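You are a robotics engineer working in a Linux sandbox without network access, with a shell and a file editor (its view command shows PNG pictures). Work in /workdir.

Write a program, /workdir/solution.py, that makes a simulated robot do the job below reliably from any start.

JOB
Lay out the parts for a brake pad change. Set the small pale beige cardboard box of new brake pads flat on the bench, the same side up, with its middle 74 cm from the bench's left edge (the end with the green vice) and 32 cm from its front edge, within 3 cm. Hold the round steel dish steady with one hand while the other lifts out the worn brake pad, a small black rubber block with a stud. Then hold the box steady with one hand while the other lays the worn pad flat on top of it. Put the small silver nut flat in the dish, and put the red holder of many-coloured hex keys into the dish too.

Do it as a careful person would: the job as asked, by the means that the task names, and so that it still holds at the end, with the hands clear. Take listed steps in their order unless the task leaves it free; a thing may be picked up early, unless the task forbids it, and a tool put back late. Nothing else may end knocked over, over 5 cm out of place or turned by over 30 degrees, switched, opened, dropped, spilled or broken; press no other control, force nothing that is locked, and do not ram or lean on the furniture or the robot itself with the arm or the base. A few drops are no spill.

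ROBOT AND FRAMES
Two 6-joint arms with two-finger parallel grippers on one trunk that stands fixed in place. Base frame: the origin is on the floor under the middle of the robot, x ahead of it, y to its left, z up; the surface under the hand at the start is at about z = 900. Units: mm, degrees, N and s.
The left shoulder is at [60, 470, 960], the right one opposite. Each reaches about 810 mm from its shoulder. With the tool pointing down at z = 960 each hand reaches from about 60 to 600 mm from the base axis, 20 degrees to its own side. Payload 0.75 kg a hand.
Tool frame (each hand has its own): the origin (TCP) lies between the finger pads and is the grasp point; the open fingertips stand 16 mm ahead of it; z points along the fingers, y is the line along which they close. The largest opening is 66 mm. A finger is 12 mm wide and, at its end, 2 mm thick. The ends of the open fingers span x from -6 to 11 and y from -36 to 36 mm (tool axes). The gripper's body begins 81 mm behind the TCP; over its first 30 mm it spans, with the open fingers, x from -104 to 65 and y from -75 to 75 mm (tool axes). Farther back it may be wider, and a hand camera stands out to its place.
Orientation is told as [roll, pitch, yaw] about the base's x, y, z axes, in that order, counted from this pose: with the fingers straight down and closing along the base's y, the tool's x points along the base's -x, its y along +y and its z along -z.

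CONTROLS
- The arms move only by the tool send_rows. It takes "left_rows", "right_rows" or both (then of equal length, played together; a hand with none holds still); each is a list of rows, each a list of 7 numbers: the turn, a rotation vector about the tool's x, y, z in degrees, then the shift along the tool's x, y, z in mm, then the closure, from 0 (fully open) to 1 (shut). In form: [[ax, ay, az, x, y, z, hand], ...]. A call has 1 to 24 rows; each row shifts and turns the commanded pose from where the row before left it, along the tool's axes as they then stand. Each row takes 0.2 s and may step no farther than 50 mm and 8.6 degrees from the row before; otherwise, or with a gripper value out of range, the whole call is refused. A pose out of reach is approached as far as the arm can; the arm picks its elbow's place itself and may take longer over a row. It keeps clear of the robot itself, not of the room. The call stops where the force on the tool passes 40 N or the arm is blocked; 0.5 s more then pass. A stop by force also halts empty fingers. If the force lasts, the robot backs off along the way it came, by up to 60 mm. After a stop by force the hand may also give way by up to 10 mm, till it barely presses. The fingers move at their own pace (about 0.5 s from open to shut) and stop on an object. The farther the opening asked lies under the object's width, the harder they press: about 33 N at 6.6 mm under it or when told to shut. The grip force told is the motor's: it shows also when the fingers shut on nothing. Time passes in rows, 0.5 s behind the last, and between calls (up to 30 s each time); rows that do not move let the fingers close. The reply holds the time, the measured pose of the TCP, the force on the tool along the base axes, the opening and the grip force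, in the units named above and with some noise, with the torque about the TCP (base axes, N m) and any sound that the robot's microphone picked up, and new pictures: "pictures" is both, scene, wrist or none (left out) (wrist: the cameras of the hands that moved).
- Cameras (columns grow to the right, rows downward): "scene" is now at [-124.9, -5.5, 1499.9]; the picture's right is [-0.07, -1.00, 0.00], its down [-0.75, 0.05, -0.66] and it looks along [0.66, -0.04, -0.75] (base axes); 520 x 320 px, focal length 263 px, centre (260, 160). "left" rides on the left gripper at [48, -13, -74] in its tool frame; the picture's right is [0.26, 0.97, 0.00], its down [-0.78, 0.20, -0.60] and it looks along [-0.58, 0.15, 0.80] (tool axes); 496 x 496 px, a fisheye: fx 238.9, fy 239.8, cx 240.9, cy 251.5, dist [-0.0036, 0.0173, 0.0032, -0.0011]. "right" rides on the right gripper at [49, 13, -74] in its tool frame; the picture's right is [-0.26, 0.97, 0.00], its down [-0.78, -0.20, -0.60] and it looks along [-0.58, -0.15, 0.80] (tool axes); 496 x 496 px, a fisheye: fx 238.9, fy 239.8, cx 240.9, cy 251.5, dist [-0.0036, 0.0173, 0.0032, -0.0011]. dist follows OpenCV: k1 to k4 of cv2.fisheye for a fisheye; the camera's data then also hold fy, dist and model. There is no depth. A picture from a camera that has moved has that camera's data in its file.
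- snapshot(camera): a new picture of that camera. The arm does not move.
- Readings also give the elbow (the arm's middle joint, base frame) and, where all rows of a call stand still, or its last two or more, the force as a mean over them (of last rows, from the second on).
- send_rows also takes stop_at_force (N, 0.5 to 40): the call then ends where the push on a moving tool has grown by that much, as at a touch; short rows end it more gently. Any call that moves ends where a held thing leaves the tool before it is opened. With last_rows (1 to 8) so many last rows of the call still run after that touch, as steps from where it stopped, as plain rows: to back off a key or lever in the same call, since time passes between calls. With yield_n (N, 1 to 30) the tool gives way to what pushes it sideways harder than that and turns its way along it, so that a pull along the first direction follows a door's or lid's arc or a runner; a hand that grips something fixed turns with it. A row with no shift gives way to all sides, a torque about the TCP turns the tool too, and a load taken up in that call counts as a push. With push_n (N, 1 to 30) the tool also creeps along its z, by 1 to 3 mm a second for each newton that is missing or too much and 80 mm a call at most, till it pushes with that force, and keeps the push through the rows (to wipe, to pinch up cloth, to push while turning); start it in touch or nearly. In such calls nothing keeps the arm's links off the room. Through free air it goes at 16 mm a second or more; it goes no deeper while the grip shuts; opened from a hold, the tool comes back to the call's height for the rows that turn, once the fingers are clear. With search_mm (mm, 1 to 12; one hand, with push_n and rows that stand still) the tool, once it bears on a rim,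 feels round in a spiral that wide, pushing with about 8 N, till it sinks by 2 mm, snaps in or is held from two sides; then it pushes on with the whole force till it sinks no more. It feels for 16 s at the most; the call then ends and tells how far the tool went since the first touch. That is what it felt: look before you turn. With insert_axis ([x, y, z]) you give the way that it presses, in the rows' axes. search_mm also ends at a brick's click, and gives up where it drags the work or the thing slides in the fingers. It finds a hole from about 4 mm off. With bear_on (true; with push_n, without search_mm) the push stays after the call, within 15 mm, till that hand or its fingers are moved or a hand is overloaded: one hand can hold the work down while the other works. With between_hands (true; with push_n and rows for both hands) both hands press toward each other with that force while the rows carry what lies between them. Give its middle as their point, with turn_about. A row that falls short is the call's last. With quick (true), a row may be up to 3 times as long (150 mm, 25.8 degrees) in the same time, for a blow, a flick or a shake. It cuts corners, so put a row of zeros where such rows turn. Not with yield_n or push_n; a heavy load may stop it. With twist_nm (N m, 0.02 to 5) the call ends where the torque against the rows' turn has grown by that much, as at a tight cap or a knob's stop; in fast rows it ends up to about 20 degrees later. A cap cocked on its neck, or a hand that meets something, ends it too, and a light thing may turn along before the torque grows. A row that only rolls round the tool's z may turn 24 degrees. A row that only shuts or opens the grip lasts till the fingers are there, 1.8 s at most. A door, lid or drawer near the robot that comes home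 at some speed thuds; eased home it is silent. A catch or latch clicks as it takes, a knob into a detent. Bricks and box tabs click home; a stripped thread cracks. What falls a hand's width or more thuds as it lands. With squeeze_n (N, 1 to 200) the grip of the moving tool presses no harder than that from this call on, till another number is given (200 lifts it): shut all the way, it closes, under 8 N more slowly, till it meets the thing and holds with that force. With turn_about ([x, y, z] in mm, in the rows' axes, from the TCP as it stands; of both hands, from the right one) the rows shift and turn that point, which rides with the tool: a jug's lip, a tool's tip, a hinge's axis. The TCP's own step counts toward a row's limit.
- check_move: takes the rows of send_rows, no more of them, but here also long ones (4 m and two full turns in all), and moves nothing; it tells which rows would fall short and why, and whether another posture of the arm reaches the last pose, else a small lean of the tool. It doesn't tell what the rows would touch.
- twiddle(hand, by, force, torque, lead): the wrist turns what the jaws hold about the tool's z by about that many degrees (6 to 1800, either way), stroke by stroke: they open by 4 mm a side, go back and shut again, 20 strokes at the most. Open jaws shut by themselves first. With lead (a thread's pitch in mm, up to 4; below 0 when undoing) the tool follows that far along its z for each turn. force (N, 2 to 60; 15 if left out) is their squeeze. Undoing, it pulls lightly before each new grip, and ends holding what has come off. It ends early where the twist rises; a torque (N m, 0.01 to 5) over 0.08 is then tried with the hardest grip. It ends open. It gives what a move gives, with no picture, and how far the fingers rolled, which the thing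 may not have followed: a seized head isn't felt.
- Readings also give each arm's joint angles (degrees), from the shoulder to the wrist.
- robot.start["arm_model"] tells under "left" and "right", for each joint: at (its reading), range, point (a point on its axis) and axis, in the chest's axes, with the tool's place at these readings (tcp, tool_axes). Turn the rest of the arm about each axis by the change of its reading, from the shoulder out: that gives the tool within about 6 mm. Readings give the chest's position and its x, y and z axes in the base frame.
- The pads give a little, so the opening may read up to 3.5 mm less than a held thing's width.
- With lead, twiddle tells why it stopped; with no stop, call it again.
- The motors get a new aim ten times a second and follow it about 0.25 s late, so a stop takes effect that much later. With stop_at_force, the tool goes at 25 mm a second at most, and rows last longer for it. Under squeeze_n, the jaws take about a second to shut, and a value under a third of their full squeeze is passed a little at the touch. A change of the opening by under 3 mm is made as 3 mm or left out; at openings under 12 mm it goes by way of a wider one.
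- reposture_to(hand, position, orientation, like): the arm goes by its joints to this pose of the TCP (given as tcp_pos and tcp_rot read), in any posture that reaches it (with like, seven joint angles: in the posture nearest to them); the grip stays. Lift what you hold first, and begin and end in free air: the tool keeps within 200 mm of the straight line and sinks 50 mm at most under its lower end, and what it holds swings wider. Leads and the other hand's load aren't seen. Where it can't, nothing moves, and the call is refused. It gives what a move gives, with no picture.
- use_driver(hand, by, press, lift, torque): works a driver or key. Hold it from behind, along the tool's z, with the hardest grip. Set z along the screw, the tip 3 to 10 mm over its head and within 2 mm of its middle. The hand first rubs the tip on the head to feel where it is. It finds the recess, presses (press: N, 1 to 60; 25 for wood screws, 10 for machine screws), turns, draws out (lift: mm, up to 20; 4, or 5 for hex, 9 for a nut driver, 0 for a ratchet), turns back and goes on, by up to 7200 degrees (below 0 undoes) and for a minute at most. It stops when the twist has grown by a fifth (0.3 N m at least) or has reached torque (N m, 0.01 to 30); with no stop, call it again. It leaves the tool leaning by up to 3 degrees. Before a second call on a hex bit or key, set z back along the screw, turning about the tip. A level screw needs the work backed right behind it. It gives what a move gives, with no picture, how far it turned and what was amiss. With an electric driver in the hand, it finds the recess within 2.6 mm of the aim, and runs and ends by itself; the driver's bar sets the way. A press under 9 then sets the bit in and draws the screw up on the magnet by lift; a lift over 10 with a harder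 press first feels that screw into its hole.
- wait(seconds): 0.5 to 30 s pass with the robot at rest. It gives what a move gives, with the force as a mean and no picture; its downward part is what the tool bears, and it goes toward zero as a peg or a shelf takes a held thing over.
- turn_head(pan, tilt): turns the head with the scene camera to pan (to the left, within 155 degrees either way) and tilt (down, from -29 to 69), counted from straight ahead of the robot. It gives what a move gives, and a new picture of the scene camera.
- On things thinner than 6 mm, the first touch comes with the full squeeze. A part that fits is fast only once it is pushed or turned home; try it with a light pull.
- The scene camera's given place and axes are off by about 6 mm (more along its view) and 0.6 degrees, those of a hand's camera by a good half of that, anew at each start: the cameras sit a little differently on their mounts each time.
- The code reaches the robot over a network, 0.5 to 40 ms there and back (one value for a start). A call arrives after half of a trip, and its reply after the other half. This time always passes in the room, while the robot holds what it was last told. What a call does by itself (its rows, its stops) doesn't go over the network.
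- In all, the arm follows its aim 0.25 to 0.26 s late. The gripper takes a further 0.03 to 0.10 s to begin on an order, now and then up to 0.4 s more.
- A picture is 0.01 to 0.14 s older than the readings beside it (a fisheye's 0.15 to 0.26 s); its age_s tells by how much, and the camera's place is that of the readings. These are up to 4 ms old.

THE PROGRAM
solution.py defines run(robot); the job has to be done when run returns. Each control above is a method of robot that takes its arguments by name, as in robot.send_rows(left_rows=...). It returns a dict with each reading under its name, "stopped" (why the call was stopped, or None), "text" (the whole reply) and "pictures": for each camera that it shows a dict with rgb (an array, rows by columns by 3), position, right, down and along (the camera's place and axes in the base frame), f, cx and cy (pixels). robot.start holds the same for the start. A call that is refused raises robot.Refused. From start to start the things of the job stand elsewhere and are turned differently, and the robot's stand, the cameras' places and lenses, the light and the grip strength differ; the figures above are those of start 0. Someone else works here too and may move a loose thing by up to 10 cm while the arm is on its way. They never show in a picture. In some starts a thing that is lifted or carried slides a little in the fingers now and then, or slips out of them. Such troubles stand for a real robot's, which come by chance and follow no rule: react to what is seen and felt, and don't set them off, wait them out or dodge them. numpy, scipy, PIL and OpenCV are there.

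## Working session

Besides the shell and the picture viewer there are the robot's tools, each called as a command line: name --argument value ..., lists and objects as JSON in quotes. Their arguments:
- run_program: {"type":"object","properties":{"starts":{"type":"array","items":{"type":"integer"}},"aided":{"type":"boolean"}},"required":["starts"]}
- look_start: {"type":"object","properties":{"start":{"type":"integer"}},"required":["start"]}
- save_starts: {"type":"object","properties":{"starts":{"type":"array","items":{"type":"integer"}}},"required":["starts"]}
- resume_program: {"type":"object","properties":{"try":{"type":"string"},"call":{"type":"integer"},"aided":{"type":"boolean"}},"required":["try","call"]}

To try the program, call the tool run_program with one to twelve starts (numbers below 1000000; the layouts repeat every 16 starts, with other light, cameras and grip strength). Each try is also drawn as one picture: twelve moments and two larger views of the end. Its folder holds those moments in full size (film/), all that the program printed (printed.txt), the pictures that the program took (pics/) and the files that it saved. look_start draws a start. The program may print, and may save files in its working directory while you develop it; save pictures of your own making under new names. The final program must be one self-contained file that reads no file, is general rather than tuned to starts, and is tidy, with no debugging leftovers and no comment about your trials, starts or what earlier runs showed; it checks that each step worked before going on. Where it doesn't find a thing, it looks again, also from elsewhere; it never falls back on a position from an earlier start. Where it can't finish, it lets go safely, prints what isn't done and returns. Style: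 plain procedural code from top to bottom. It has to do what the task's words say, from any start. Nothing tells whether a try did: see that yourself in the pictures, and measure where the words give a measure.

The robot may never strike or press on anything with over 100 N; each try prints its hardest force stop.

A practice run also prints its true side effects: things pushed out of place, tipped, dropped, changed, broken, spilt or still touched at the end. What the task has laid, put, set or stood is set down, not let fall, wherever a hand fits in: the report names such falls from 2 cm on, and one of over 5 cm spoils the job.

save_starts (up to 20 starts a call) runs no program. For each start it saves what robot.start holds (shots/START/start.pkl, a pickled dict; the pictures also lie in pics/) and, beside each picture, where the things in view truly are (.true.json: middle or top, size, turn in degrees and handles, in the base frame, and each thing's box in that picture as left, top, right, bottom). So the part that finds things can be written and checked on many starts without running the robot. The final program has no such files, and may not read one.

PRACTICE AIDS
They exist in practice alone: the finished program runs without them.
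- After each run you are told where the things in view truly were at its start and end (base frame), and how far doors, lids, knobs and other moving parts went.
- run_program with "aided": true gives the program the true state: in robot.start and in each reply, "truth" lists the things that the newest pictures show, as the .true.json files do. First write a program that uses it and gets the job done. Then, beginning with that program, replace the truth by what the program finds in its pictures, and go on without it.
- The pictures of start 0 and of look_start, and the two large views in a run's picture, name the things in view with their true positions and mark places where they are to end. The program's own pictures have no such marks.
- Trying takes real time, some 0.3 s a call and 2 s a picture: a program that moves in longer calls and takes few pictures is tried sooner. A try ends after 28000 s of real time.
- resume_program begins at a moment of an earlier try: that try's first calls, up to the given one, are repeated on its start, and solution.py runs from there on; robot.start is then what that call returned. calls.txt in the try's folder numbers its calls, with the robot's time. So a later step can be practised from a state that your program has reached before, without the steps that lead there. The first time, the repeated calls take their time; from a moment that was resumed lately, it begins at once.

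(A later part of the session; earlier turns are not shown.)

```bash
cd /workdir/dev; cat parts/50_find.py; cat parts/60_plan.py
```

```text
# ---------------------------------------------------------------- finding the things

def new_thing(kind, x, y, z, yaw):
    """A thing of this kind, with the middle of its underside at x, y, z."""
    return SimpleNamespace(kind=kind, pose=pose(turn("z", yaw), [x, y, z]), place=np.array([x, y, z]), yaw=yaw)


def base_of(place):
    """What a thing at this place lies in or on; None for the bench."""
    return BASE_AT.get(round(place[2] - BENCH_Z))


def cue(view, kind):
    """A picture in which this kind of thing is brighter, by 1 or more, than what lies around it."""
    light, green, blue = view.tints
    if kind == "box":
        return np.clip(np.minimum(green, 0.45 - np.maximum(green, 0.6 * abs(blue))) / 0.05, -3, 4)
    if kind == "keys":
        return np.clip((-green - 0.15) / 0.2, 0, 4)
    if kind == "pad":
        return (blur(light, 25) - light) / 0.3
    return blue / 0.1


def solid(thing):
    """The corners of the thing, with a small margin."""
    corners = footprint(thing.kind)[::4 if thing.kind == "dish" else 1] * 1.05
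    return apply(thing.pose, np.concatenate([corners, corners + [0, 0, SIZE[thing.kind][2]]]))


def sights(w, views, kind, z):
    """The views, made ready for finding this kind of thing on the level z."""
    base = base_of([0, 0, z])
    others = [solid(thing) for thing in w.things.values() if thing.kind not in (kind, base)]
    return [SimpleNamespace(**{**vars(view), "cue": cue(view, kind), "clear": view.clear * ~covered(view, others),
                               "on_steel": base == "dish" and kind != "keys", "may_be_tipped": kind in w.anywhere})
            for view in views]


def footprint(kind):
    length, width, _ = SIZE[kind]
    if kind in ROUND:
        return np.array([heading(angle) for angle in range(0, 360, 6 if kind == "dish" else 20)]) * length / 2
    return np.array([[1, 1, 0], [-1, 1, 0], [-1, -1, 0], [1, -1, 0]]) * [length, width, 0] / 2


def outlines(kind, spots, eye):
    """Points around the silhouette that the thing shows to `eye`, for each x, y, z, yaw of `spots`.

    The dish's wall mirrors the bench, so only its rim counts.
    """
    corners, (length, _, height) = footprint(kind), SIZE[kind]
    axes = turn("z", spots[:, 3:]).reshape(-1, 3, 3)
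    start = np.einsum("hij,nj->hni", axes, corners * [0.82 if kind == "keys" else 1, 1, 1]) + spots[:, None, :3]
    side = np.roll(start, -1, axis=1) - start
    sides_show = kind not in ("dish", "hole")
    rise = np.where((np.cross(side, eye - start)[..., 2] < 0) & sides_show, 0.0, height)[..., None] * [0, 0, 1]
    pieces = [(start + rise, side, np.linalg.norm(side[0], axis=1))]
    if kind == "keys":
        pieces = [(pieces[0][0][:, ::2], side[:, ::2], pieces[0][2][::2]), cheek_ends(spots, axes, eye)]
    elif sides_show:
        before = np.roll(rise, 1, axis=1)
        pieces.append((start + before, rise - before, np.full(len(corners), height / (2 if kind == "nut" else 1))))
    points, ways = [], []
    for first, way, spans in pieces:
        counts = np.maximum(1, np.round(2 * spans / math.sqrt(length))).astype(int)
        which = np.repeat(np.arange(len(counts)), counts)
        parts = np.concatenate([np.arange(count) + 0.5 for count in counts])
        ways.append(way[:, which] / counts[which, None])
        points.append(first[:, which] + ways[-1] * parts[:, None])
    return np.concatenate(points, axis=1), np.concatenate(ways, axis=1)


def cheek_ends(spots, axes, eye):
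    """The key holder is open between its two cheeks: pieces of outline across their round ends."""
    length, width, height = SIZE["keys"]
    ends, sides = grid([1, -1], [1, -1]).T[..., None]
    along, across, up = axes[:, None, :, 0], axes[:, None, :, 1], np.array([0, 0, 1])
    middle = spots[:, None, :3] + up * height / 2
    hubs = middle + ends * along * (length - height) / 2 + sides * across * (width / 2 - 2.2)
    ahead, above = ((eye - hubs) * along).sum(axis=-1, keepdims=True), (eye - hubs)[..., 2:]
    grazed = np.arctan2(above, ahead) - ends * np.arccos(np.minimum(1, height / 2 / np.hypot(ahead, above)))
    way = ends * across * 20
    return hubs + height / 2 * (np.cos(grazed) * along + np.sin(grazed) * up) - way / 2, way, np.ones(4)


def contrast(kind, view, inside, outside):
    """How much the cue steps up from the pixels `outside` to those `inside`. On smooth steel any sharp step counts."""
    def step(image):
        return sample(image, inside) - sample(image, outside)

    if kind == "hole":
        return np.tanh(-step(view.tints[0]) / 0.15)
    if kind == "dish":
        light, green, blue = (step(tint) for tint in view.tints)
        return np.tanh(np.maximum(-light / 0.3, 0) + abs(green) / 0.15 + np.maximum(blue / 0.1, 0) - 0.35)
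    if view.on_steel:
        steps = [step(tint) / usual for tint, usual in zip(view.tints, EDGE_TINTS)]
        return np.tanh(0.2 * step(view.cue) + np.linalg.norm(steps, axis=0) - 0.3)
    return np.tanh(step(view.cue))


def likeness(kind, spots, views, gap):
    """How well the silhouette stands out, from -1 to 1, at each of `spots`; `gap` mm to each side are compared."""
    total, weight, whole = 0.0, 0.0, 0.0
    for view in views:
        points, ways = outlines(kind, spots, view.pose[:3, 3])
        at = project(view, points)
        along = project(view, points + ways) - at
        span = np.linalg.norm(along, axis=-1) + 1e-9
        pixel = view.focal[0] / np.linalg.norm(points - view.pose[:3, 3], axis=-1)
        out = along[..., ::-1] * [-1, 1] * (np.maximum(gap * pixel, 1.3) / span)[..., None]
        seen = span * pixel**2 * sample(view.clear, at + out) * sample(view.clear, at - out)
        total += (seen * contrast(kind, view, at - out, at + out)).sum(axis=1)
        weight += seen.sum(axis=1)
        whole = np.maximum(whole, (span * pixel**2).sum(axis=1))
    score = total / np.maximum(weight, 0.6 * whole)
    if kind == "keys" and views[0].may_be_tipped:
        return np.maximum(score, likeness("tipped keys", spots, views, gap))
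    return (score + likeness("hole", spots, views, gap)) / 2 if kind == "nut" else score


def likely_spots(kind, views, z, allowed):
    """Rough places and turns at which the cues, seen from above, have the thing's outline."""
    length, _, height = SIZE[kind]
    level, soft = (z + height, 1.0) if kind in ROUND else (z + 0.7 * height, 0.1 * height)
    half = round(0.6 * length / MAP_STEP) + 2
    window = tuple(slice(max(0, cells.min() - half), cells.max() + half) for cells in np.nonzero(allowed))
    layers = []
    for view in views:
        image, sharp = (each[window] for each in from_above(view, [view.cue], level))
        if kind == "keys":
            image = cv2.morphologyEx(image, cv2.MORPH_CLOSE, cv2.getStructuringElement(cv2.MORPH_ELLIPSE, (29, 29)))
        slope = np.array(np.gradient(blur(image, soft))) * 2.5 * soft
        slope *= cv2.erode(np.uint8(sharp > 0.2), np.ones((5, 5))) / np.sqrt(1 + (slope**2).sum(axis=0))
        layers.append((slope, sharp**3))
    slope, _ = blend(layers)
    inflow = -np.float32(np.gradient(slope[0], axis=0) + np.gradient(slope[1], axis=1))
    best, best_yaw = np.zeros_like(inflow), np.zeros_like(inflow)
    for yaw in [0] if kind in ROUND else range(0, 180, 10):
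        corners = (footprint(kind) @ turn("z", yaw).T)[:, 1::-1] / MAP_STEP + half
        inside = cv2.fillConvexPoly(np.zeros((2 * half + 1,) * 2, np.float32), np.int32(corners.round()), 1)
        fits = cv2.filter2D(inflow, -1, inside) * allowed[window]
        best_yaw[fits > best] = yaw
        best = np.maximum(best, fits)
    peaks = (best > 0) & (best == cv2.dilate(best, np.ones((15, 15))))
    spots = np.column_stack([map_points(z)[window][peaks], best_yaw[peaks]])[np.argsort(-best[peaks])]
    if kind == "nut":
        return sorted(spots[:25], key=lambda spot: -stands_alone(spot, views))[:10]
    return spots[:5]


def likely_spots_in(dish, kind, views):
    """The same on the dish's floor, by trying every place and turn."""
    length = SIZE[kind][0]
    steps = np.arange(-DISH_FLOOR_RADIUS, DISH_FLOOR_RADIUS, 2.0 if kind == "nut" else 3.0)
    spots = grid(steps, steps, [DISH_FLOOR], [0] if kind == "nut" else np.arange(0, 180, 10))
    ends = length / 2 * np.column_stack([np.cos(np.radians(spots[:, 3])), np.sin(np.radians(spots[:, 3]))])
    if kind == "nut":
        farthest = np.linalg.norm(spots[:, :2], axis=1) + length / 2
    else:
        farthest = np.maximum(*(np.linalg.norm(spots[:, :2] + way * ends, axis=1) for way in (1, -1)))
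    spots = spots[farthest < DISH_FLOOR_RADIUS + 3] + np.append(dish.place, 0)
    return spots[np.argsort(-likeness(kind, spots, views, 2.0))[:4]]


def fit(kind, spot, views):
    """The spot near `spot`, on its level, at which the silhouette stands out best."""
    def best_of(spots, gap):
        return spots[np.argmax(likeness(kind, spots, views, gap))]

    def polished(spot, gap):
        flat = polish(lambda at: -likeness(kind, np.insert(at, 2, spot[2])[None], views, gap)[0],
                      spot[[0, 1, 3]], [gap + 1, gap + 1, 5])
        return np.insert(flat, 2, spot[2])

    def slid(spot):
        return best_of(spot + np.outer(np.arange(-36, 37), np.append(heading(spot[3]), 0)), 1.5)

    step = 1.5 if kind in ROUND else SIZE[kind][2] / 6
    around = np.arange(-3, 4) * step
    tries = [best_of(spot + grid(around, around, [0], [0] if kind in ROUND else [-10, -5, 0, 5, 10]), max(step, 2))]
    if step > 2:
        tries = [slid(polished(each, 2.5)) for each in (tries[0], spot)]
    return best_of(np.array([polished(each, 0.8) for each in tries]), 1.5) * [1, 1, 1, kind not in ROUND]


def stands_alone(spot, views):
    """From 0 to 1: how far a nut at this spot has wood around it, and is not part of something long."""
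    ring = np.array([heading(angle) for angle in range(0, 360, 15)])
    top = spot[:3] + [0, 0, SIZE["nut"][2]]
    marks, weights = [], []
    for view in views:
        _, green, blue = view.tints
        face, beside = project(view, top + 6.3 * ring), project(view, top + 17.0 * ring - [0, 0, 4])
        bare = np.mean((abs(sample(green, beside)) < 0.12) & (abs(sample(blue, beside)) < 0.22))
        usual = np.median(sample(blue, beside))
        grey = (sample(blue, beside) - usual) / max(sample(blue, face).mean() - usual, 0.15)
        through = max(np.minimum(grey, np.roll(grey, steps)).max() for steps in (10, 11, 12))
        marks.append(np.clip([(bare / 0.7)**2, (0.75 - through) / 0.35], 0, 1).prod())
        seen = sample(view.clear, beside).mean() * sample(view.clear, face).mean()
        weights.append(seen / np.linalg.norm(top - view.pose[:3, 3])**4 + 1e-20)
    return np.average(marks, weights=weights)


def rated(kind, spot, views):
    """The best spot near `spot`, with its score in front."""
    spot = fit(kind, spot, views)
    score = likeness(kind, spot[None], views, 1.5)[0]
    if views[0].on_steel:
        score *= abs(score)
    elif kind == "nut":
        score *= stands_alone(spot, views)
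    return score, *spot


def ground(w, points):
    """The level on which a small thing at these places would lie."""
    dish, box = w.things.get("dish"), w.things.get("box")
    level = np.full(points.shape[:-1], BENCH_Z)
    if dish:
        level += DISH_FLOOR * (np.linalg.norm(points[..., :2] - dish.place[:2], axis=-1) < SIZE["dish"][0] / 2 - 8)
    if box:
        level += SIZE["box"][2] * (distance_to(box, points * [1, 1, 0] + [0, 0, box.place[2] + 1]) < 0)
    return level


def find(w, kind, views, near=None, within=160.0):
    """The thing of this kind, if the views show it; with `near`, only close to that place."""
    def allowed(points):
        fits = (points @ w.inward > w.front + 8) & (points[..., 0] < WORK_DEPTH) & (abs(points[..., 1]) < 560)
        if kind not in BASE_AT.values():
            fits &= ground(w, points) == points[..., 2]
        return fits if near is None else fits & (np.linalg.norm(points[..., :2] - near[:2], axis=-1) < within)

    found = []
    for rise in LEVELS[kind] if kind in w.anywhere else LEVELS[kind][:1]:
        cells = allowed(map_points(BENCH_Z + rise))
        if cells.any():
            ready = sights(w, views, kind, BENCH_Z + rise)
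            if ready[0].on_steel:
                spots = likely_spots_in(w.things["dish"], kind, ready)
            else:
                spots = likely_spots(kind, ready, BENCH_Z + rise, cells)
            found += [rated(kind, spot, ready) for spot in spots]
    score, *spot = max((each for each in found if allowed(np.array(each[1:4]))), default=(0,))
    return new_thing(kind, *spot) if score > LEAST_LIKENESS[kind] else None


def recognise(w, thing, view):
    """The thing as the view shows it, if it is within a few millimetres of where it is thought to be."""
    ready = sights(w, [view], thing.kind, thing.place[2])
    score, *spot = rated(thing.kind, np.append(thing.place, thing.yaw), ready)
    return new_thing(thing.kind, *spot) if score > SURE_LIKENESS[thing.kind] else None


# ---------------------------------------------------------------- choosing how to take hold

def lattice(*ranges, spacing=14):
    return grid(*[np.linspace(low, high, math.ceil((high - low) / spacing) + 1) for low, high in ranges])


def gripper_points(opening):
    finger = np.concatenate([FINGER[:4] + part * (FINGER[4:] - FINGER[:4]) for part in np.linspace(0, 1, 10)])
    finger = finger + [0, opening / 2, 0]
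    return np.concatenate([finger, finger * [1, -1, 1], *[lattice(*block) for block in GRIPPER_BLOCKS]])


def thing_points(kind):
    length, width, height = SIZE[kind]
    return lattice((-length / 2, length / 2), (-width / 2, width / 2), (0, height), spacing=8)


def signed_length(beyond):
    """The distance of points that lie so far `beyond` each face of a solid; below 0 inside it."""
    return np.linalg.norm(np.maximum(beyond, 0), axis=-1) + np.minimum(beyond.max(axis=-1), 0)


def distance_to(block, points):
    size = np.array(SIZE[block.kind])
    return signed_length(abs(apply(np.linalg.inv(block.pose), points) - [0, 0, size[2] / 2]) - size / 2)


def gap_to(thing, points):
    """How far a cloud of points keeps from the thing; from the dish, either all within its wall or clear of its rim."""
    if thing.kind != "dish":
        return distance_to(thing, points).min(axis=-1)
    local = points - thing.place
    local = np.stack([np.hypot(local[..., 0], local[..., 1]), local[..., 2]], axis=-1)
    off, wall = local - [DISH_FLOOR_RADIUS + 1, DISH_FLOOR], np.array([12.5, 27.0])
    far = np.linalg.norm(off - np.clip(off @ wall / (wall @ wall), -0.5, 1)[..., None] * wall, axis=-1)
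    inside = np.where((off[..., 1] < wall[1]) & (off @ [wall[1], -wall[0]] > 0), -far, far) - 1.5
    return np.maximum(inside.min(axis=-1), signed_length(local - [SIZE["dish"][0] / 2, SIZE["dish"][2]]).min(axis=-1))


def clearance(w, points, ignored=()):
    gaps = [gap_to(thing, points) for kind, thing in w.things.items() if kind not in ignored]
    return np.min([np.full(points.shape[:-2], 100.0), *gaps], axis=0)


def crowding(gap, wanted):
    """What it costs to have less than the wanted gap; steeply more for next to none."""
    short = max(0.0, 1 - gap / wanted)
    return wanted * (short**2 + 3 * short**7) + 100 * (short > 0.93)


def room_taken(T, opening):
    """The room that a gripper needs to come down to the pose T."""
    return cKDTree(np.concatenate([apply(raised(T, lift), gripper_points(opening)) for lift in (0, 25, 50)]))


def busy_room(w, hand):
    """The room that the other hand takes up while it holds something, or None."""
    for other in w.hands.values():
        if other is not hand and other.grip:
            return cKDTree(apply(true_pose(other), gripper_points(other.width)))
    return None


def awkwardness(w, hand, T, points, ignored, other):
    """What speaks against this pose: a long reach, a joint near its limit, a thing or the `other` gripper close by."""
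    far = stretch(hand.name, T)
    if far > LONGEST_STRETCH:
        return math.inf
    _, _, _, roll, bend, twist = joints(hand.name, T)
    if not (25 < bend < 120 and abs(roll) < 100 and abs(twist) < 155):
        return math.inf
    body, points = points[:, 2] < -20, apply(T, points)
    cost = max(0.0, far - EASY_STRETCH)**2 / 100 + (abs(twist) / 90)**2 + crowding(clearance(w, points, ignored), 14)
    cost += crowding(points[body, 2].min() - BENCH_Z, 18) + crowding(WORK_DEPTH + 30 - points[:, 0].max(), 30)
    return cost + (crowding(other.query(points, distance_upper_bound=45)[0].min(), 45) if other else 0)


def grip_pose(kind, place, azimuth, tilt, offset):
    """The tool around a thing that lies along `azimuth`, `offset` short of its middle."""
    height = GRIP[kind][0] + 4.5 * math.sin(math.radians(tilt))
    return hand_pose(place - offset * heading(azimuth) + [0, 0, height], azimuth, tilt)


def new_plan(hand, thing, T, opening, squeeze, cost, **more):
    """A way to grip; `grip` is the tool's pose on the thing."""
    return SimpleNamespace(hand=hand, kind=thing.kind, grip=np.linalg.inv(thing.pose) @ T, opening=opening,
                           squeeze=squeeze, cost=cost, helper=None, **more)


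def box_hold_pose(place, yaw, tilt):
    """The left hand around the box's left end."""
    return grip_pose("box", place, wrap(yaw + 90, 180) - 90, tilt, 40)


def targets(w, kind):
    """Where the thing may be set down: its place, the way it lies there, and what speaks against that."""
    if kind == "box":
        return [(w.goal, azimuth, abs(wrap(azimuth - 90, 180)) / 10) for azimuth in range(0, 360, 5)
                if stretch("left", box_hold_pose(w.goal, azimuth, 45)) < LONGEST_STRETCH - 10]
    if kind == "pad":
        box = w.things["box"]
        right = heading(wrap(box.yaw + 90, 180) - 90)
        return [(box.place + shift * right + [0, 0, SIZE["box"][2]], azimuth,
                 (wrap(azimuth - box.yaw, 180) / 18)**2 + abs(shift - 15) / 5)
                for shift in (15, 20, 25) for azimuth in range(20, 140, 5)]
    floor = w.things["dish"].place + [0, 0, DISH_FLOOR]
    if kind == "nut":
        across = bearing(SHOULDER["right"], floor) + 90
        return [(floor + 41 * heading(side), azimuth, abs(wrap(side - across, 180)) / 15)
                for side in range(0, 360, 30) for azimuth in range(0, 360, 20)]
    body = thing_points(kind)
    gaps = {azimuth: clearance(w, apply(pose(turn("z", azimuth), floor), body), [kind, "dish"])
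            for azimuth in range(0, 360, 5)}
    return [(floor, azimuth, crowding(gap, 14)) for azimuth, gap in gaps.items()]


def plan_set_down(w, plan):
    """The least cost, and the tool's pose, for setting down a thing that is held so."""
    points, other = gripper_points(min(SIZE[plan.kind][1] + RELEASE_GAP, plan.opening)), busy_room(w, plan.hand)
    best, best_pose, places = math.inf, None, sorted(targets(w, plan.kind), key=lambda each: each[2])
    for lean in range(0, 28, 4) if plan.kind == "pad" else (0,):
        for place, azimuth, cost in places:
            if cost + lean / 2 < best:
                T = grip_pose(plan.kind, place, azimuth, plan.tilt + lean, plan.offset)
                T = raised(T, place[2] - apply(T, plan.body)[:, 2].min())
                ignored = [plan.kind, "box"] if place[2] > BENCH_Z + DISH_FLOOR else [plan.kind]
                cost += lean / 2 + awkwardness(w, plan.hand, T, points, ignored, other)
                if cost < best:
                    best, best_pose = cost, T
    return best, best_pose


def plan_grip(w, kind):
    """The best way to take the thing, with a view to setting it down and, for the pad, to steadying the dish.

    The plan's `body` holds the points of the thing in the tool's frame. The keys are too heavy to be lifted by their
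    end: such a grip only serves to `slide` them away from the dish.
    """
    thing, (_, squeeze, openings, tilts, offsets) = w.things[kind], GRIP[kind]
    azimuths = range(0, 360, 15) if kind == "nut" else (thing.yaw, thing.yaw + 180)
    ignored = [kind, "box"] if thing.place[2] > BENCH_Z + DISH_FLOOR else [kind]
    hands = [w.hands["right"]] if kind == "pad" else [hand for hand in w.hands.values() if not hand.grip]
    beside_dish = not base_of(thing.place) and gap_to(w.things["dish"], apply(thing.pose, thing_points(kind))) < 30
    plans = []
    for hand, opening, tilt, offset in itertools.product(hands, openings, tilts, offsets):
        if offset < 0 and tilt > 30:
            continue  # The finger would lean on the pad's stud.
        slide = kind == "keys" and offset > END_OFFSET
        if slide and not beside_dish:
            continue
        points, ways = gripper_points(opening), []
        for azimuth, skew in itertools.product(azimuths, (0,) if kind in LOW else SKEWS):
            T = grip_pose(kind, thing.place - offset * heading(azimuth), azimuth + skew, tilt, 0)
            cost = awkwardness(w, hand, T, points, ignored, None)
            if skew and cost < math.inf:
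                cost += 1.5 * abs(skew) + crowding(gap_to(thing, apply(T, points)), 5)
            ways.append((cost, T))
        cost, T = min(ways, key=lambda way: way[0])
        cost += abs(offset) / 6 + 8 * (offset > END_OFFSET) + abs(tilt - 20) / 15 + openings[0] - opening
        body = apply(np.linalg.inv(grip_pose(kind, np.zeros(3), 0, tilt, offset)), thing_points(kind))
        plans.append(new_plan(hand, thing, T, opening, squeeze, cost,
                              tilt=tilt, offset=offset, body=body, slide=slide))
    best = math.inf
    for plan in sorted(plans, key=lambda plan: plan.cost):
        if plan.cost < best:
            plan.cost += 30 if plan.slide else plan_set_down(w, plan)[0]
        if plan.cost < best and kind == "pad" and thing.place[2] == BENCH_Z + DISH_FLOOR:
            plan.helper = plan_hold(w, "dish", thing.pose @ plan.grip)
            plan.cost += plan.helper.cost
        best = min(best, plan.cost)
    return min(plans, key=lambda plan: plan.cost)


def plan_hold(w, kind, work):
    """The best way for the left hand to steady the dish or the box while the right one is at the pose `work`.

    A hold that the hand already has is `kept` unless another is much better.
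    """
    thing, hand = w.things[kind], w.hands["left"]
    if kind == "dish":
        opening, squeeze = 34.0, 8
        poses = [hand_pose(thing.place + 69 * heading(side) + [0, 0, 31], side + 180, 25, roll)
                 for side in range(30, 240, 10) for roll in (90, -90)]
    else:
        opening, squeeze = FULL_OPENING, 12
        poses = [box_hold_pose(thing.place, thing.yaw, tilt) for tilt in range(25, 50, 4)]
    points, other = gripper_points(opening), room_taken(work, 30)
    holds_on = [(true_pose(hand), 0, True)] if hand.grip else []
    plans = []
    for T, extra, kept in holds_on + [(T, 20 * len(holds_on), False) for T in poses]:
        cost = extra + awkwardness(w, hand, T, points, [kind], other)
        plans.append(new_plan(hand, thing, T, opening, squeeze, cost, kept=kept))
    return min(plans, key=lambda plan: plan.cost)


def waiting_pose(w, hand):
    """Where the right hand can keep the pad, out of the dish, while the left goes over to the box."""
    plan, dish, other = hand.load, w.things["dish"], busy_room(w, hand)
    points = np.concatenate([gripper_points(hand.width), plan.body])
    middle = dish.place + [0, 0, CARRY_HEIGHT]
    poses = [(grip_pose("pad", middle + far * heading(side), azimuth, plan.tilt, plan.offset),
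              abs(side + 50) / 30 + far / 20)
             for side in range(-150, -39, 15) for far in (120, 140, 160) for azimuth in (50, 70, 90)]
    return min(poses, key=lambda each: each[1] + awkwardness(w, hand, each[0], points, (), other))[0]


# ---------------------------------------------------------------- ways across the bench

def within_reach(hand, T):
    """The pose, drawn toward the shoulder if it is too far."""
    wrist = T[:3, 3] - WRIST_TO_TCP * T[:3, 2] - SHOULDER[hand.name]
    most = math.sqrt((LONGEST_STRETCH + 1)**2 - wrist[2]**2)
    return shifted(T, wrist * [1, 1, 0] * min(0.0, most / math.hypot(*wrist[:2]) - 1))


def way_across(hand, A, B, bulge=0.0):
    """Poses from A to B that turn the hand the way its wrist allows; `bulge` bends the way sideways."""
    def twist(T):
        ahead = bearing(SHOULDER[hand.name], T[:3, 3])
        return ahead + wrap(bearing([0, 0], T[:2, 1]) - 90 - ahead)

    spin = twist(B) - twist(A)
    lean = Rotation.from_matrix(A[:3, :3].T @ turn("z", -spin) @ B[:3, :3]).as_rotvec()
    start, end = apply(A, TIP), apply(B, TIP)
    aside = bulge * heading(bearing(start, end) + 90)
    count = math.ceil(max((np.linalg.norm(end - start) + abs(bulge)) / 12, abs(spin) / 5, 1))
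    way = []
    for part in np.linspace(0, 1, count + 1):
        axes = turn("z", spin * part) @ A[:3, :3] @ Rotation.from_rotvec(lean * part).as_matrix()
        way.append(pose(axes, start + (end - start) * part + aside * math.sin(math.pi * part) - axes @ TIP))
    return way


def low_legs(w, hand, goal, spare):
    """A way for the load to above `goal` in level legs: low ones, and a higher one where something is in the way."""
    start, body = true_pose(hand), hand.load.body
    points, lifts = np.concatenate([gripper_points(hand.width), body]), np.arange(0, 72, 4)
    choices = []
    for bulge in (0,) if hand.load.kind == "pad" else (0, 60, -60):
        way = [raised(T, BENCH_Z + CARRY_HEIGHT - apply(T, body)[:, 2].min())
               for T in way_across(hand, start, goal, bulge)]
        needs = []
        for T in way:
            tight = clearance(w, apply(T, points) + np.outer(lifts, [0, 0, 1])[:, None]) < CARRY_GAP
            needs.append(max([ground(w, apply(T, body).mean(axis=0)) - BENCH_Z, *lifts[tight] + 4]))
        high = np.flatnonzero(np.convolve(needs, [1, 1, 1])[1:-1])
        first, last = (high[0], high[-1]) if len(high) else (0, 0)
        first, last = first if first > 2 else 0, last if last < len(way) - 3 else len(way) - 1
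        legs = [[within_reach(hand, raised(T, lift + spare)) for T in leg] for leg, lift in
                ((way[:first + 1], 0), (way[first:last + 1], max(needs)), (way[last:], 0)) if len(leg) > 1]
        astray = any(stretch(hand.name, raised(T, max(needs))) > EASY_STRETCH or apply(T, TIP) @ w.inward < w.front + 60
                     or apply(T, points)[:, 0].max() > WORK_DEPTH for T in way[2:-2])
        choices.append((len(way) + (last - first) * max(needs) / 15 + 1000 * (astray and bulge != 0), legs))
    return min(choices, key=lambda each: each[0])[1]
```

```bash
cd /workdir/dev; cat parts/40_vision.py
```

```text
# ---------------------------------------------------------------- cameras

def new_view(picture):
    u, _, vt = np.linalg.svd(np.column_stack([picture["right"], picture["down"], picture["along"]]))
    return SimpleNamespace(
        rgb=picture["rgb"].astype(np.float32), pose=pose(u @ vt, picture["position"]), bend=picture.get("dist"),
        focal=np.array([picture["f"], picture.get("fy", picture["f"])]),
        centre=np.array([picture["cx"], picture["cy"]]), clear=np.ones(picture["rgb"].shape[:2], np.float32))


def blur(image, sigma):
    return cv2.GaussianBlur(np.asarray(image, np.float32), (0, 0), sigma)


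def bent(view, angle):
    """The fisheye's ratio of picture radius to ray angle."""
    return 1 + angle**2 * np.polyval(view.bend[::-1], angle**2)


def project(view, points):
    local = (np.asarray(points, float) - view.pose[:3, 3]) @ view.pose[:3, :3]
    if view.bend is None:
        scale = 1 / np.maximum(local[..., 2], 1e-3)
    else:
        radius = np.hypot(local[..., 0], local[..., 1]) + 1e-9
        angle = np.minimum(np.arctan2(radius, local[..., 2]), 1.6)
        scale = angle * bent(view, angle) / radius
    return view.centre + view.focal * local[..., :2] * scale[..., None]


def on_bench(camera, rays):
    """Where the rays of a camera with this pose meet the bench top."""
    rays = rays @ camera[:3, :3].T
    return camera[:2, 3] + rays[:, :2] * (BENCH_Z - camera[2, 3]) / rays[:, 2:]


def sample(image, pixels, outside="constant"):
    return map_coordinates(image, [pixels[..., 1], pixels[..., 0]], order=1, mode=outside)


def nudged(camera, by):
    return pose(Rotation.from_rotvec(by[3:], degrees=True).as_matrix() @ camera[:3, :3], camera[:3, 3] + by[:3])


def polish(cost, start, steps):
    """The nearest minimum of `cost`."""
    simplex = np.vstack([start, start + np.diag(steps)])
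    return minimize(cost, start, method="Nelder-Mead", options=dict(initial_simplex=simplex, xatol=0.05, fatol=1e9)).x


def grid(*axes):
    return np.stack(np.meshgrid(*axes, indexing="ij"), axis=-1).reshape(-1, len(axes))


def camera_mount(hand, picture):
    """The camera's pose on the tool, from where the open fingertips show in its picture."""
    view = new_view(picture)
    view.pose = np.linalg.inv(hand.reading) @ view.pose
    points, ways = [], []
    for side in (1, -1):
        for start, end in FINGERTIP_EDGES * [1, side, 1]:
            points += [start + part * (end - start) for part in np.linspace(0.15, 0.85, 7)]
            ways += [side * (end - start) / np.linalg.norm(end - start)] * 7
    points, ways = np.array(points), np.array(ways)
    light = blur(np.minimum(view.rgb[..., 0], 170), 1.0)

    def contrast(shift, gap):
        at = project(view, points - shift[..., None, :])
        along = project(view, points + ways - shift[..., None, :]) - at
        out = gap * along[..., ::-1] * [1, -1] / np.linalg.norm(along, axis=-1, keepdims=True)
        return (sample(light, at + out) - sample(light, at - out)).mean(axis=-1)

    shifts = grid(*[np.arange(-10.5, 10.6, 1.5)] * 3)
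    shift = polish(lambda shift: -contrast(shift, 1.5), shifts[np.argmax(contrast(shifts, 3.5))], [1, 1, 1])
    return shifted(view.pose, shift)


def covered(view, clouds):
    """Mask of the pixels that these convex clouds of points take up."""
    mask = np.zeros(view.rgb.shape[:2], np.uint8)
    for cloud in clouds:
        corners = cloud[ConvexHull(cloud).simplices]
        points = np.concatenate([corners * part + np.roll(corners, 1, axis=1) * (1 - part) for part in (0, 0.3, 0.7)])
        points = points[(points - view.pose[:3, 3]) @ view.pose[:3, 2] > 0]
        if len(points):
            cv2.fillConvexPoly(mask, cv2.convexHull(np.int32(project(view, points))), 1)
    return cv2.dilate(mask, np.ones((5, 5), np.uint8)) > 0


def unhidden(w, hand, view):
    """Mask of the pixels that are taken up neither by the lens's rim nor by the robot or its load."""
    clouds = []
    for each in w.hands.values():
        T = true_pose(each)
        clouds += [apply(T, (FINGER + [0, each.width / 2, 0]) * [1, side, 1]) for side in (1, -1)]
        if each.load:
            clouds.append(apply(T, each.load.body))
        if each is not hand:
            clouds += [apply(T, grid(*block)) for block in GRIPPER_BLOCKS]
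            arm, girth = [apply(T, [0, 0, -WRIST_TO_TCP]), each.elbow, SHOULDER[each.name]], grid(*[(-38, 38)] * 3)
            clouds += [np.concatenate([start + girth, end + girth]) for start, end in zip(arm, arm[1:])]
    lens = cv2.circle(np.zeros(view.rgb.shape[:2], np.float32), tuple(view.centre.astype(int)), 253, 1, -1)
    return lens * ~covered(view, clouds)


def read_colours(view, solids=(), earlier=NO_COLOURS):
    """Give the view its `tints` and its mask of `wood`, and hand back samples of the bench's colours.

    The tints are the log brightness, and how much greener and bluer a pixel is than bare bench that is as bright.
    The `earlier` samples of this camera help out where little of the bench shows beside the `solids`.
    """
    red, green, blue = cv2.split(np.log(blur(view.rgb, 0.8) + 6).astype(float))
    bare = ~covered(view, solids)
    steps = np.linspace(-2, 2, 121) * (view.pose[2, 3] - BENCH_Z)
    points = grid(steps + view.pose[0, 3], steps + view.pose[1, 3], [BENCH_Z])
    pixels = project(view, points[(abs(points[:, :2] - BENCH_MIDDLE) < OPEN_BENCH).all(axis=1)])
    pixels = pixels[sample(view.clear * bare, pixels) > 0.99]
    colours = np.column_stack([sample(image, pixels) for image in (red, green - red, blue - red)])
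    colours = np.concatenate([colours, earlier[::len(earlier) // 300 + 1]])
    usual = (abs(colours - np.median(colours, axis=0)) < [1.5, 0.15, 0.3]).all(axis=1)
    for _ in range(4):
        curves = np.polyfit(colours[usual, 0], colours[usual, 1:], 2)
        off = abs(colours[:, 1:] - np.vander(colours[:, 0], 3) @ curves)
        usual = (off < 4 * np.median(off, axis=0)).all(axis=1)
    level = np.clip(red, *np.percentile(colours[usual, 0], [0.5, 99.9]))
    green, blue = (tint - red - np.polyval(curve, level) for tint, curve in zip((green, blue), curves.T))
    view.tints = red, green, blue
    view.wood = bare & (red > np.percentile(colours[usual, 0], 75) - 1.1) & (green > -0.25) & (blue < 0.2)
    return colours[usual]


# ---------------------------------------------------------------- the map of the bench

@functools.lru_cache(16)
def map_points(z=BENCH_Z, thinning=1):
    xs, ys = (MAP_CORNER[k] + MAP_STEP * np.arange((thinning - 1) / 2, MAP_SHAPE[k], thinning) for k in (0, 1))
    return grid(xs, ys, [z]).reshape(len(xs), len(ys), 3)


def from_above(view, images, z=BENCH_Z):
    """The view's `images` laid on the level z, and how sharp each cell is (1 at 1 mm a pixel)."""
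    points = map_points(z, 4)
    sharp = (view.pose[2, 3] - z) * view.focal[0] / ((points - view.pose[:3, 3])**2).sum(axis=-1)
    pixels, sharp = (cv2.resize(np.float32(each), MAP_SHAPE[::-1]) for each in (project(view, points), sharp))
    laid = [cv2.remap(np.asarray(image, np.float32), pixels, None, cv2.INTER_LINEAR) for image in (*images, view.clear)]
    return *laid[:-1], laid[-1] * sharp


def grain_of(view):
    """The wood's grain seen from above, free of shading, and how much each cell counts."""
    light = np.log(view.rgb.mean(axis=2) + 20)
    light = blur(light, max(0.3, 0.5 * MAP_STEP * view.focal[0] / (view.pose[2, 3] - BENCH_Z)))
    light, wood, sharp = from_above(view, [light, cv2.erode(view.wood.astype(np.uint8), np.ones((5, 5), np.uint8))])
    known = (wood > 0.99) & (sharp > (0.11 if view.bend is None else 0.25))
    fine, broad = (blur(light * known, mm / MAP_STEP) / (blur(known, mm / MAP_STEP) + 1e-4) for mm in (2, 9))
    return np.clip((fine - broad) * known, -0.08, 0.08), known * sharp**3


def blend(layers):
    weight = sum(weight for _, weight in layers)
    return sum(image * weight for image, weight in layers) / (weight + 1e-9), weight


def match_grain(view, seen, other, reach):
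    """Rays of `view` through patches of its grain `seen`, and where these lie in the grain `other`."""
    half, reach = round(24 / MAP_STEP), round(reach / MAP_STEP)
    cover = [cv2.blur((weight > 0).astype(np.float32), (2 * half + 1,) * 2) for _, weight in (seen, other)]
    padded = np.pad(other[0], reach)
    pairs = []
    for i, j in np.argwhere(((cover[0] > 0.85) & (cover[1] > 0.7))[half:-half:13, half:-half:13]) * 13 + half:
        patch = seen[0][i - half:i + half + 1, j - half:j + half + 1]
        around = padded[i - half:i + half + 1 + 2 * reach, j - half:j + half + 1 + 2 * reach]
        likeness = cv2.matchTemplate(around, patch, cv2.TM_CCOEFF_NORMED)
        _, best, _, (b, a) = cv2.minMaxLoc(likeness)
        if best > 0.45 and 0 < min(a, b) and max(a, b) < 2 * reach:
            rest = [(low - high) / (2 * (low + high - 2 * best) - 1e-9)
                    for low, _, high in (likeness[a - 1:a + 2, b], likeness[a, b - 1:b + 2])]
            pairs.append([[i, j], [i + a - reach + rest[0], j + b - reach + rest[1]]])
    places = MAP_CORNER + MAP_STEP * np.reshape(pairs, (-1, 2, 2))
    return rays_to(view, places[:, 0]), places[:, 1]


def rays_to(view, places):
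    local = (np.column_stack([places, np.full(len(places), BENCH_Z)]) - view.pose[:3, 3]) @ view.pose[:3, :3]
    return local / np.linalg.norm(local, axis=1, keepdims=True)


def locate(view, grain, reach):
    """Correct the view's pose, up to `reach` mm off, by the map. False, and no change, if they do not match."""
    guess, by = view.pose, np.zeros(6)
    for _ in range(6):
        rays, places = match_grain(view, grain_of(view), grain, reach)

        def errors(by):
            return np.append(on_bench(nudged(guess, by), rays) - places, by / [15, 15, 15, 6, 6, 6])

        for scale in (10, 3, 1):
            by = least_squares(errors, by, loss="cauchy", f_scale=min(scale, reach / 4)).x
        before, view.pose = view.pose, nudged(guess, by)
        if reach == 9 and np.linalg.norm(view.pose[:3, 3] - before[:3, 3]) < 2:
            break
        reach = max(9, reach / 3)
    agreeing = (np.linalg.norm(on_bench(view.pose, rays) - places, axis=1) < 2).sum()
    if agreeing < max(15, 0.4 * len(rays)):
        view.pose = guess
    return view.pose is not guess


def adjust(views, told):
    """Bring the views into line with each other and, on the whole, with their `told` poses."""
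    grains = [grain_of(view) for view in views]
    ties = []
    for a, b in itertools.combinations(range(len(views)), 2):
        rays, places = match_grain(views[a], grains[a], grains[b], 9)
        rays, places = (each[::len(rays) // 80 + 1] for each in (rays, places))
        sharp = min(1.0, 330 / max(views[k].pose[2, 3] - BENCH_Z for k in (a, b)))
        ties.append((a, rays, b, rays_to(views[b], places), sharp))
    doubts = [[6, 6, 6, 0.6, 0.6, 0.6] if view.bend is None else [8, 8, 8, 4, 4, 4] for view in views]

    def errors(by):
        cameras = [nudged(view.pose, each) for view, each in zip(views, by.reshape(-1, 6))]
        size = np.mean([camera[2, 3] - BENCH_Z for camera in cameras]) / np.mean([T[2, 3] - BENCH_Z for T in told])
        gaps = np.concatenate([(on_bench(cameras[a], rays) - on_bench(cameras[b], others)).ravel() * sharp / size
                               for a, rays, b, others, sharp in ties])
        strays = [np.append(C[:3, 3] - T[:3, 3], Rotation.from_matrix(C[:3, :3] @ T[:3, :3].T).as_rotvec(degrees=True))
                  for C, T in zip(cameras, told)]
        return np.append(np.sign(gaps) * np.sqrt(np.log1p(gaps**2)), np.divide(strays, doubts))

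    by = least_squares(errors, np.zeros(6 * len(views)), max_nfev=15).x
    for view, each in zip(views, by.reshape(-1, 6)):
        view.pose = nudged(view.pose, each)


def map_bench(head_views, hand_views):
    """Give the views their true poses, and hand back those for which that worked."""
    told = {id(view): view.pose for view in head_views + hand_views}
    first = grain_of(head_views[0])
    head_views = head_views[:1] + [view for view in head_views[1:] if locate(view, first, 24)]
    rough = blend([grain_of(view) for view in head_views])
    hand_views = [view for view in hand_views if locate(view, rough, 54)]
    adjust(head_views + hand_views, [told[id(view)] for view in head_views + hand_views])
    return head_views, hand_views


def find_edge(views, angles):
    """The bench's edge whose outward normal is one of `angles`: that angle, and its offset along the normal."""
    wood, weight = blend([(wood, sharp * (sharp > 0.25))
                          for wood, sharp in (from_above(view, [view.wood]) for view in views)])
    seen = (weight > 0) & (map_points()[..., 0] < BENCH_MIDDLE[0] + OPEN_BENCH[0])
    points, wood = map_points()[seen], wood[seen]
    found = []
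    for angle in angles:
        far = points @ heading(angle)
        cell = ((far - far.min()) / 2).astype(int)
        count = np.bincount(cell)
        share = np.bincount(cell, wood) / (count + 1e-9)
        drop = (share[:-4] - share[4:]) * np.minimum(count[:-4], count[4:])
        step = np.convolve(drop, [1, 2, 3, 2, 1], "same") / 9
        found.append((step.max(), angle, far.min() + 2 * np.argmax(step) + 5))
    strength, angle, offset = max(found)
    if strength < 30:
        raise Trouble("The bench's edges do not show.")
    return angle, offset
```

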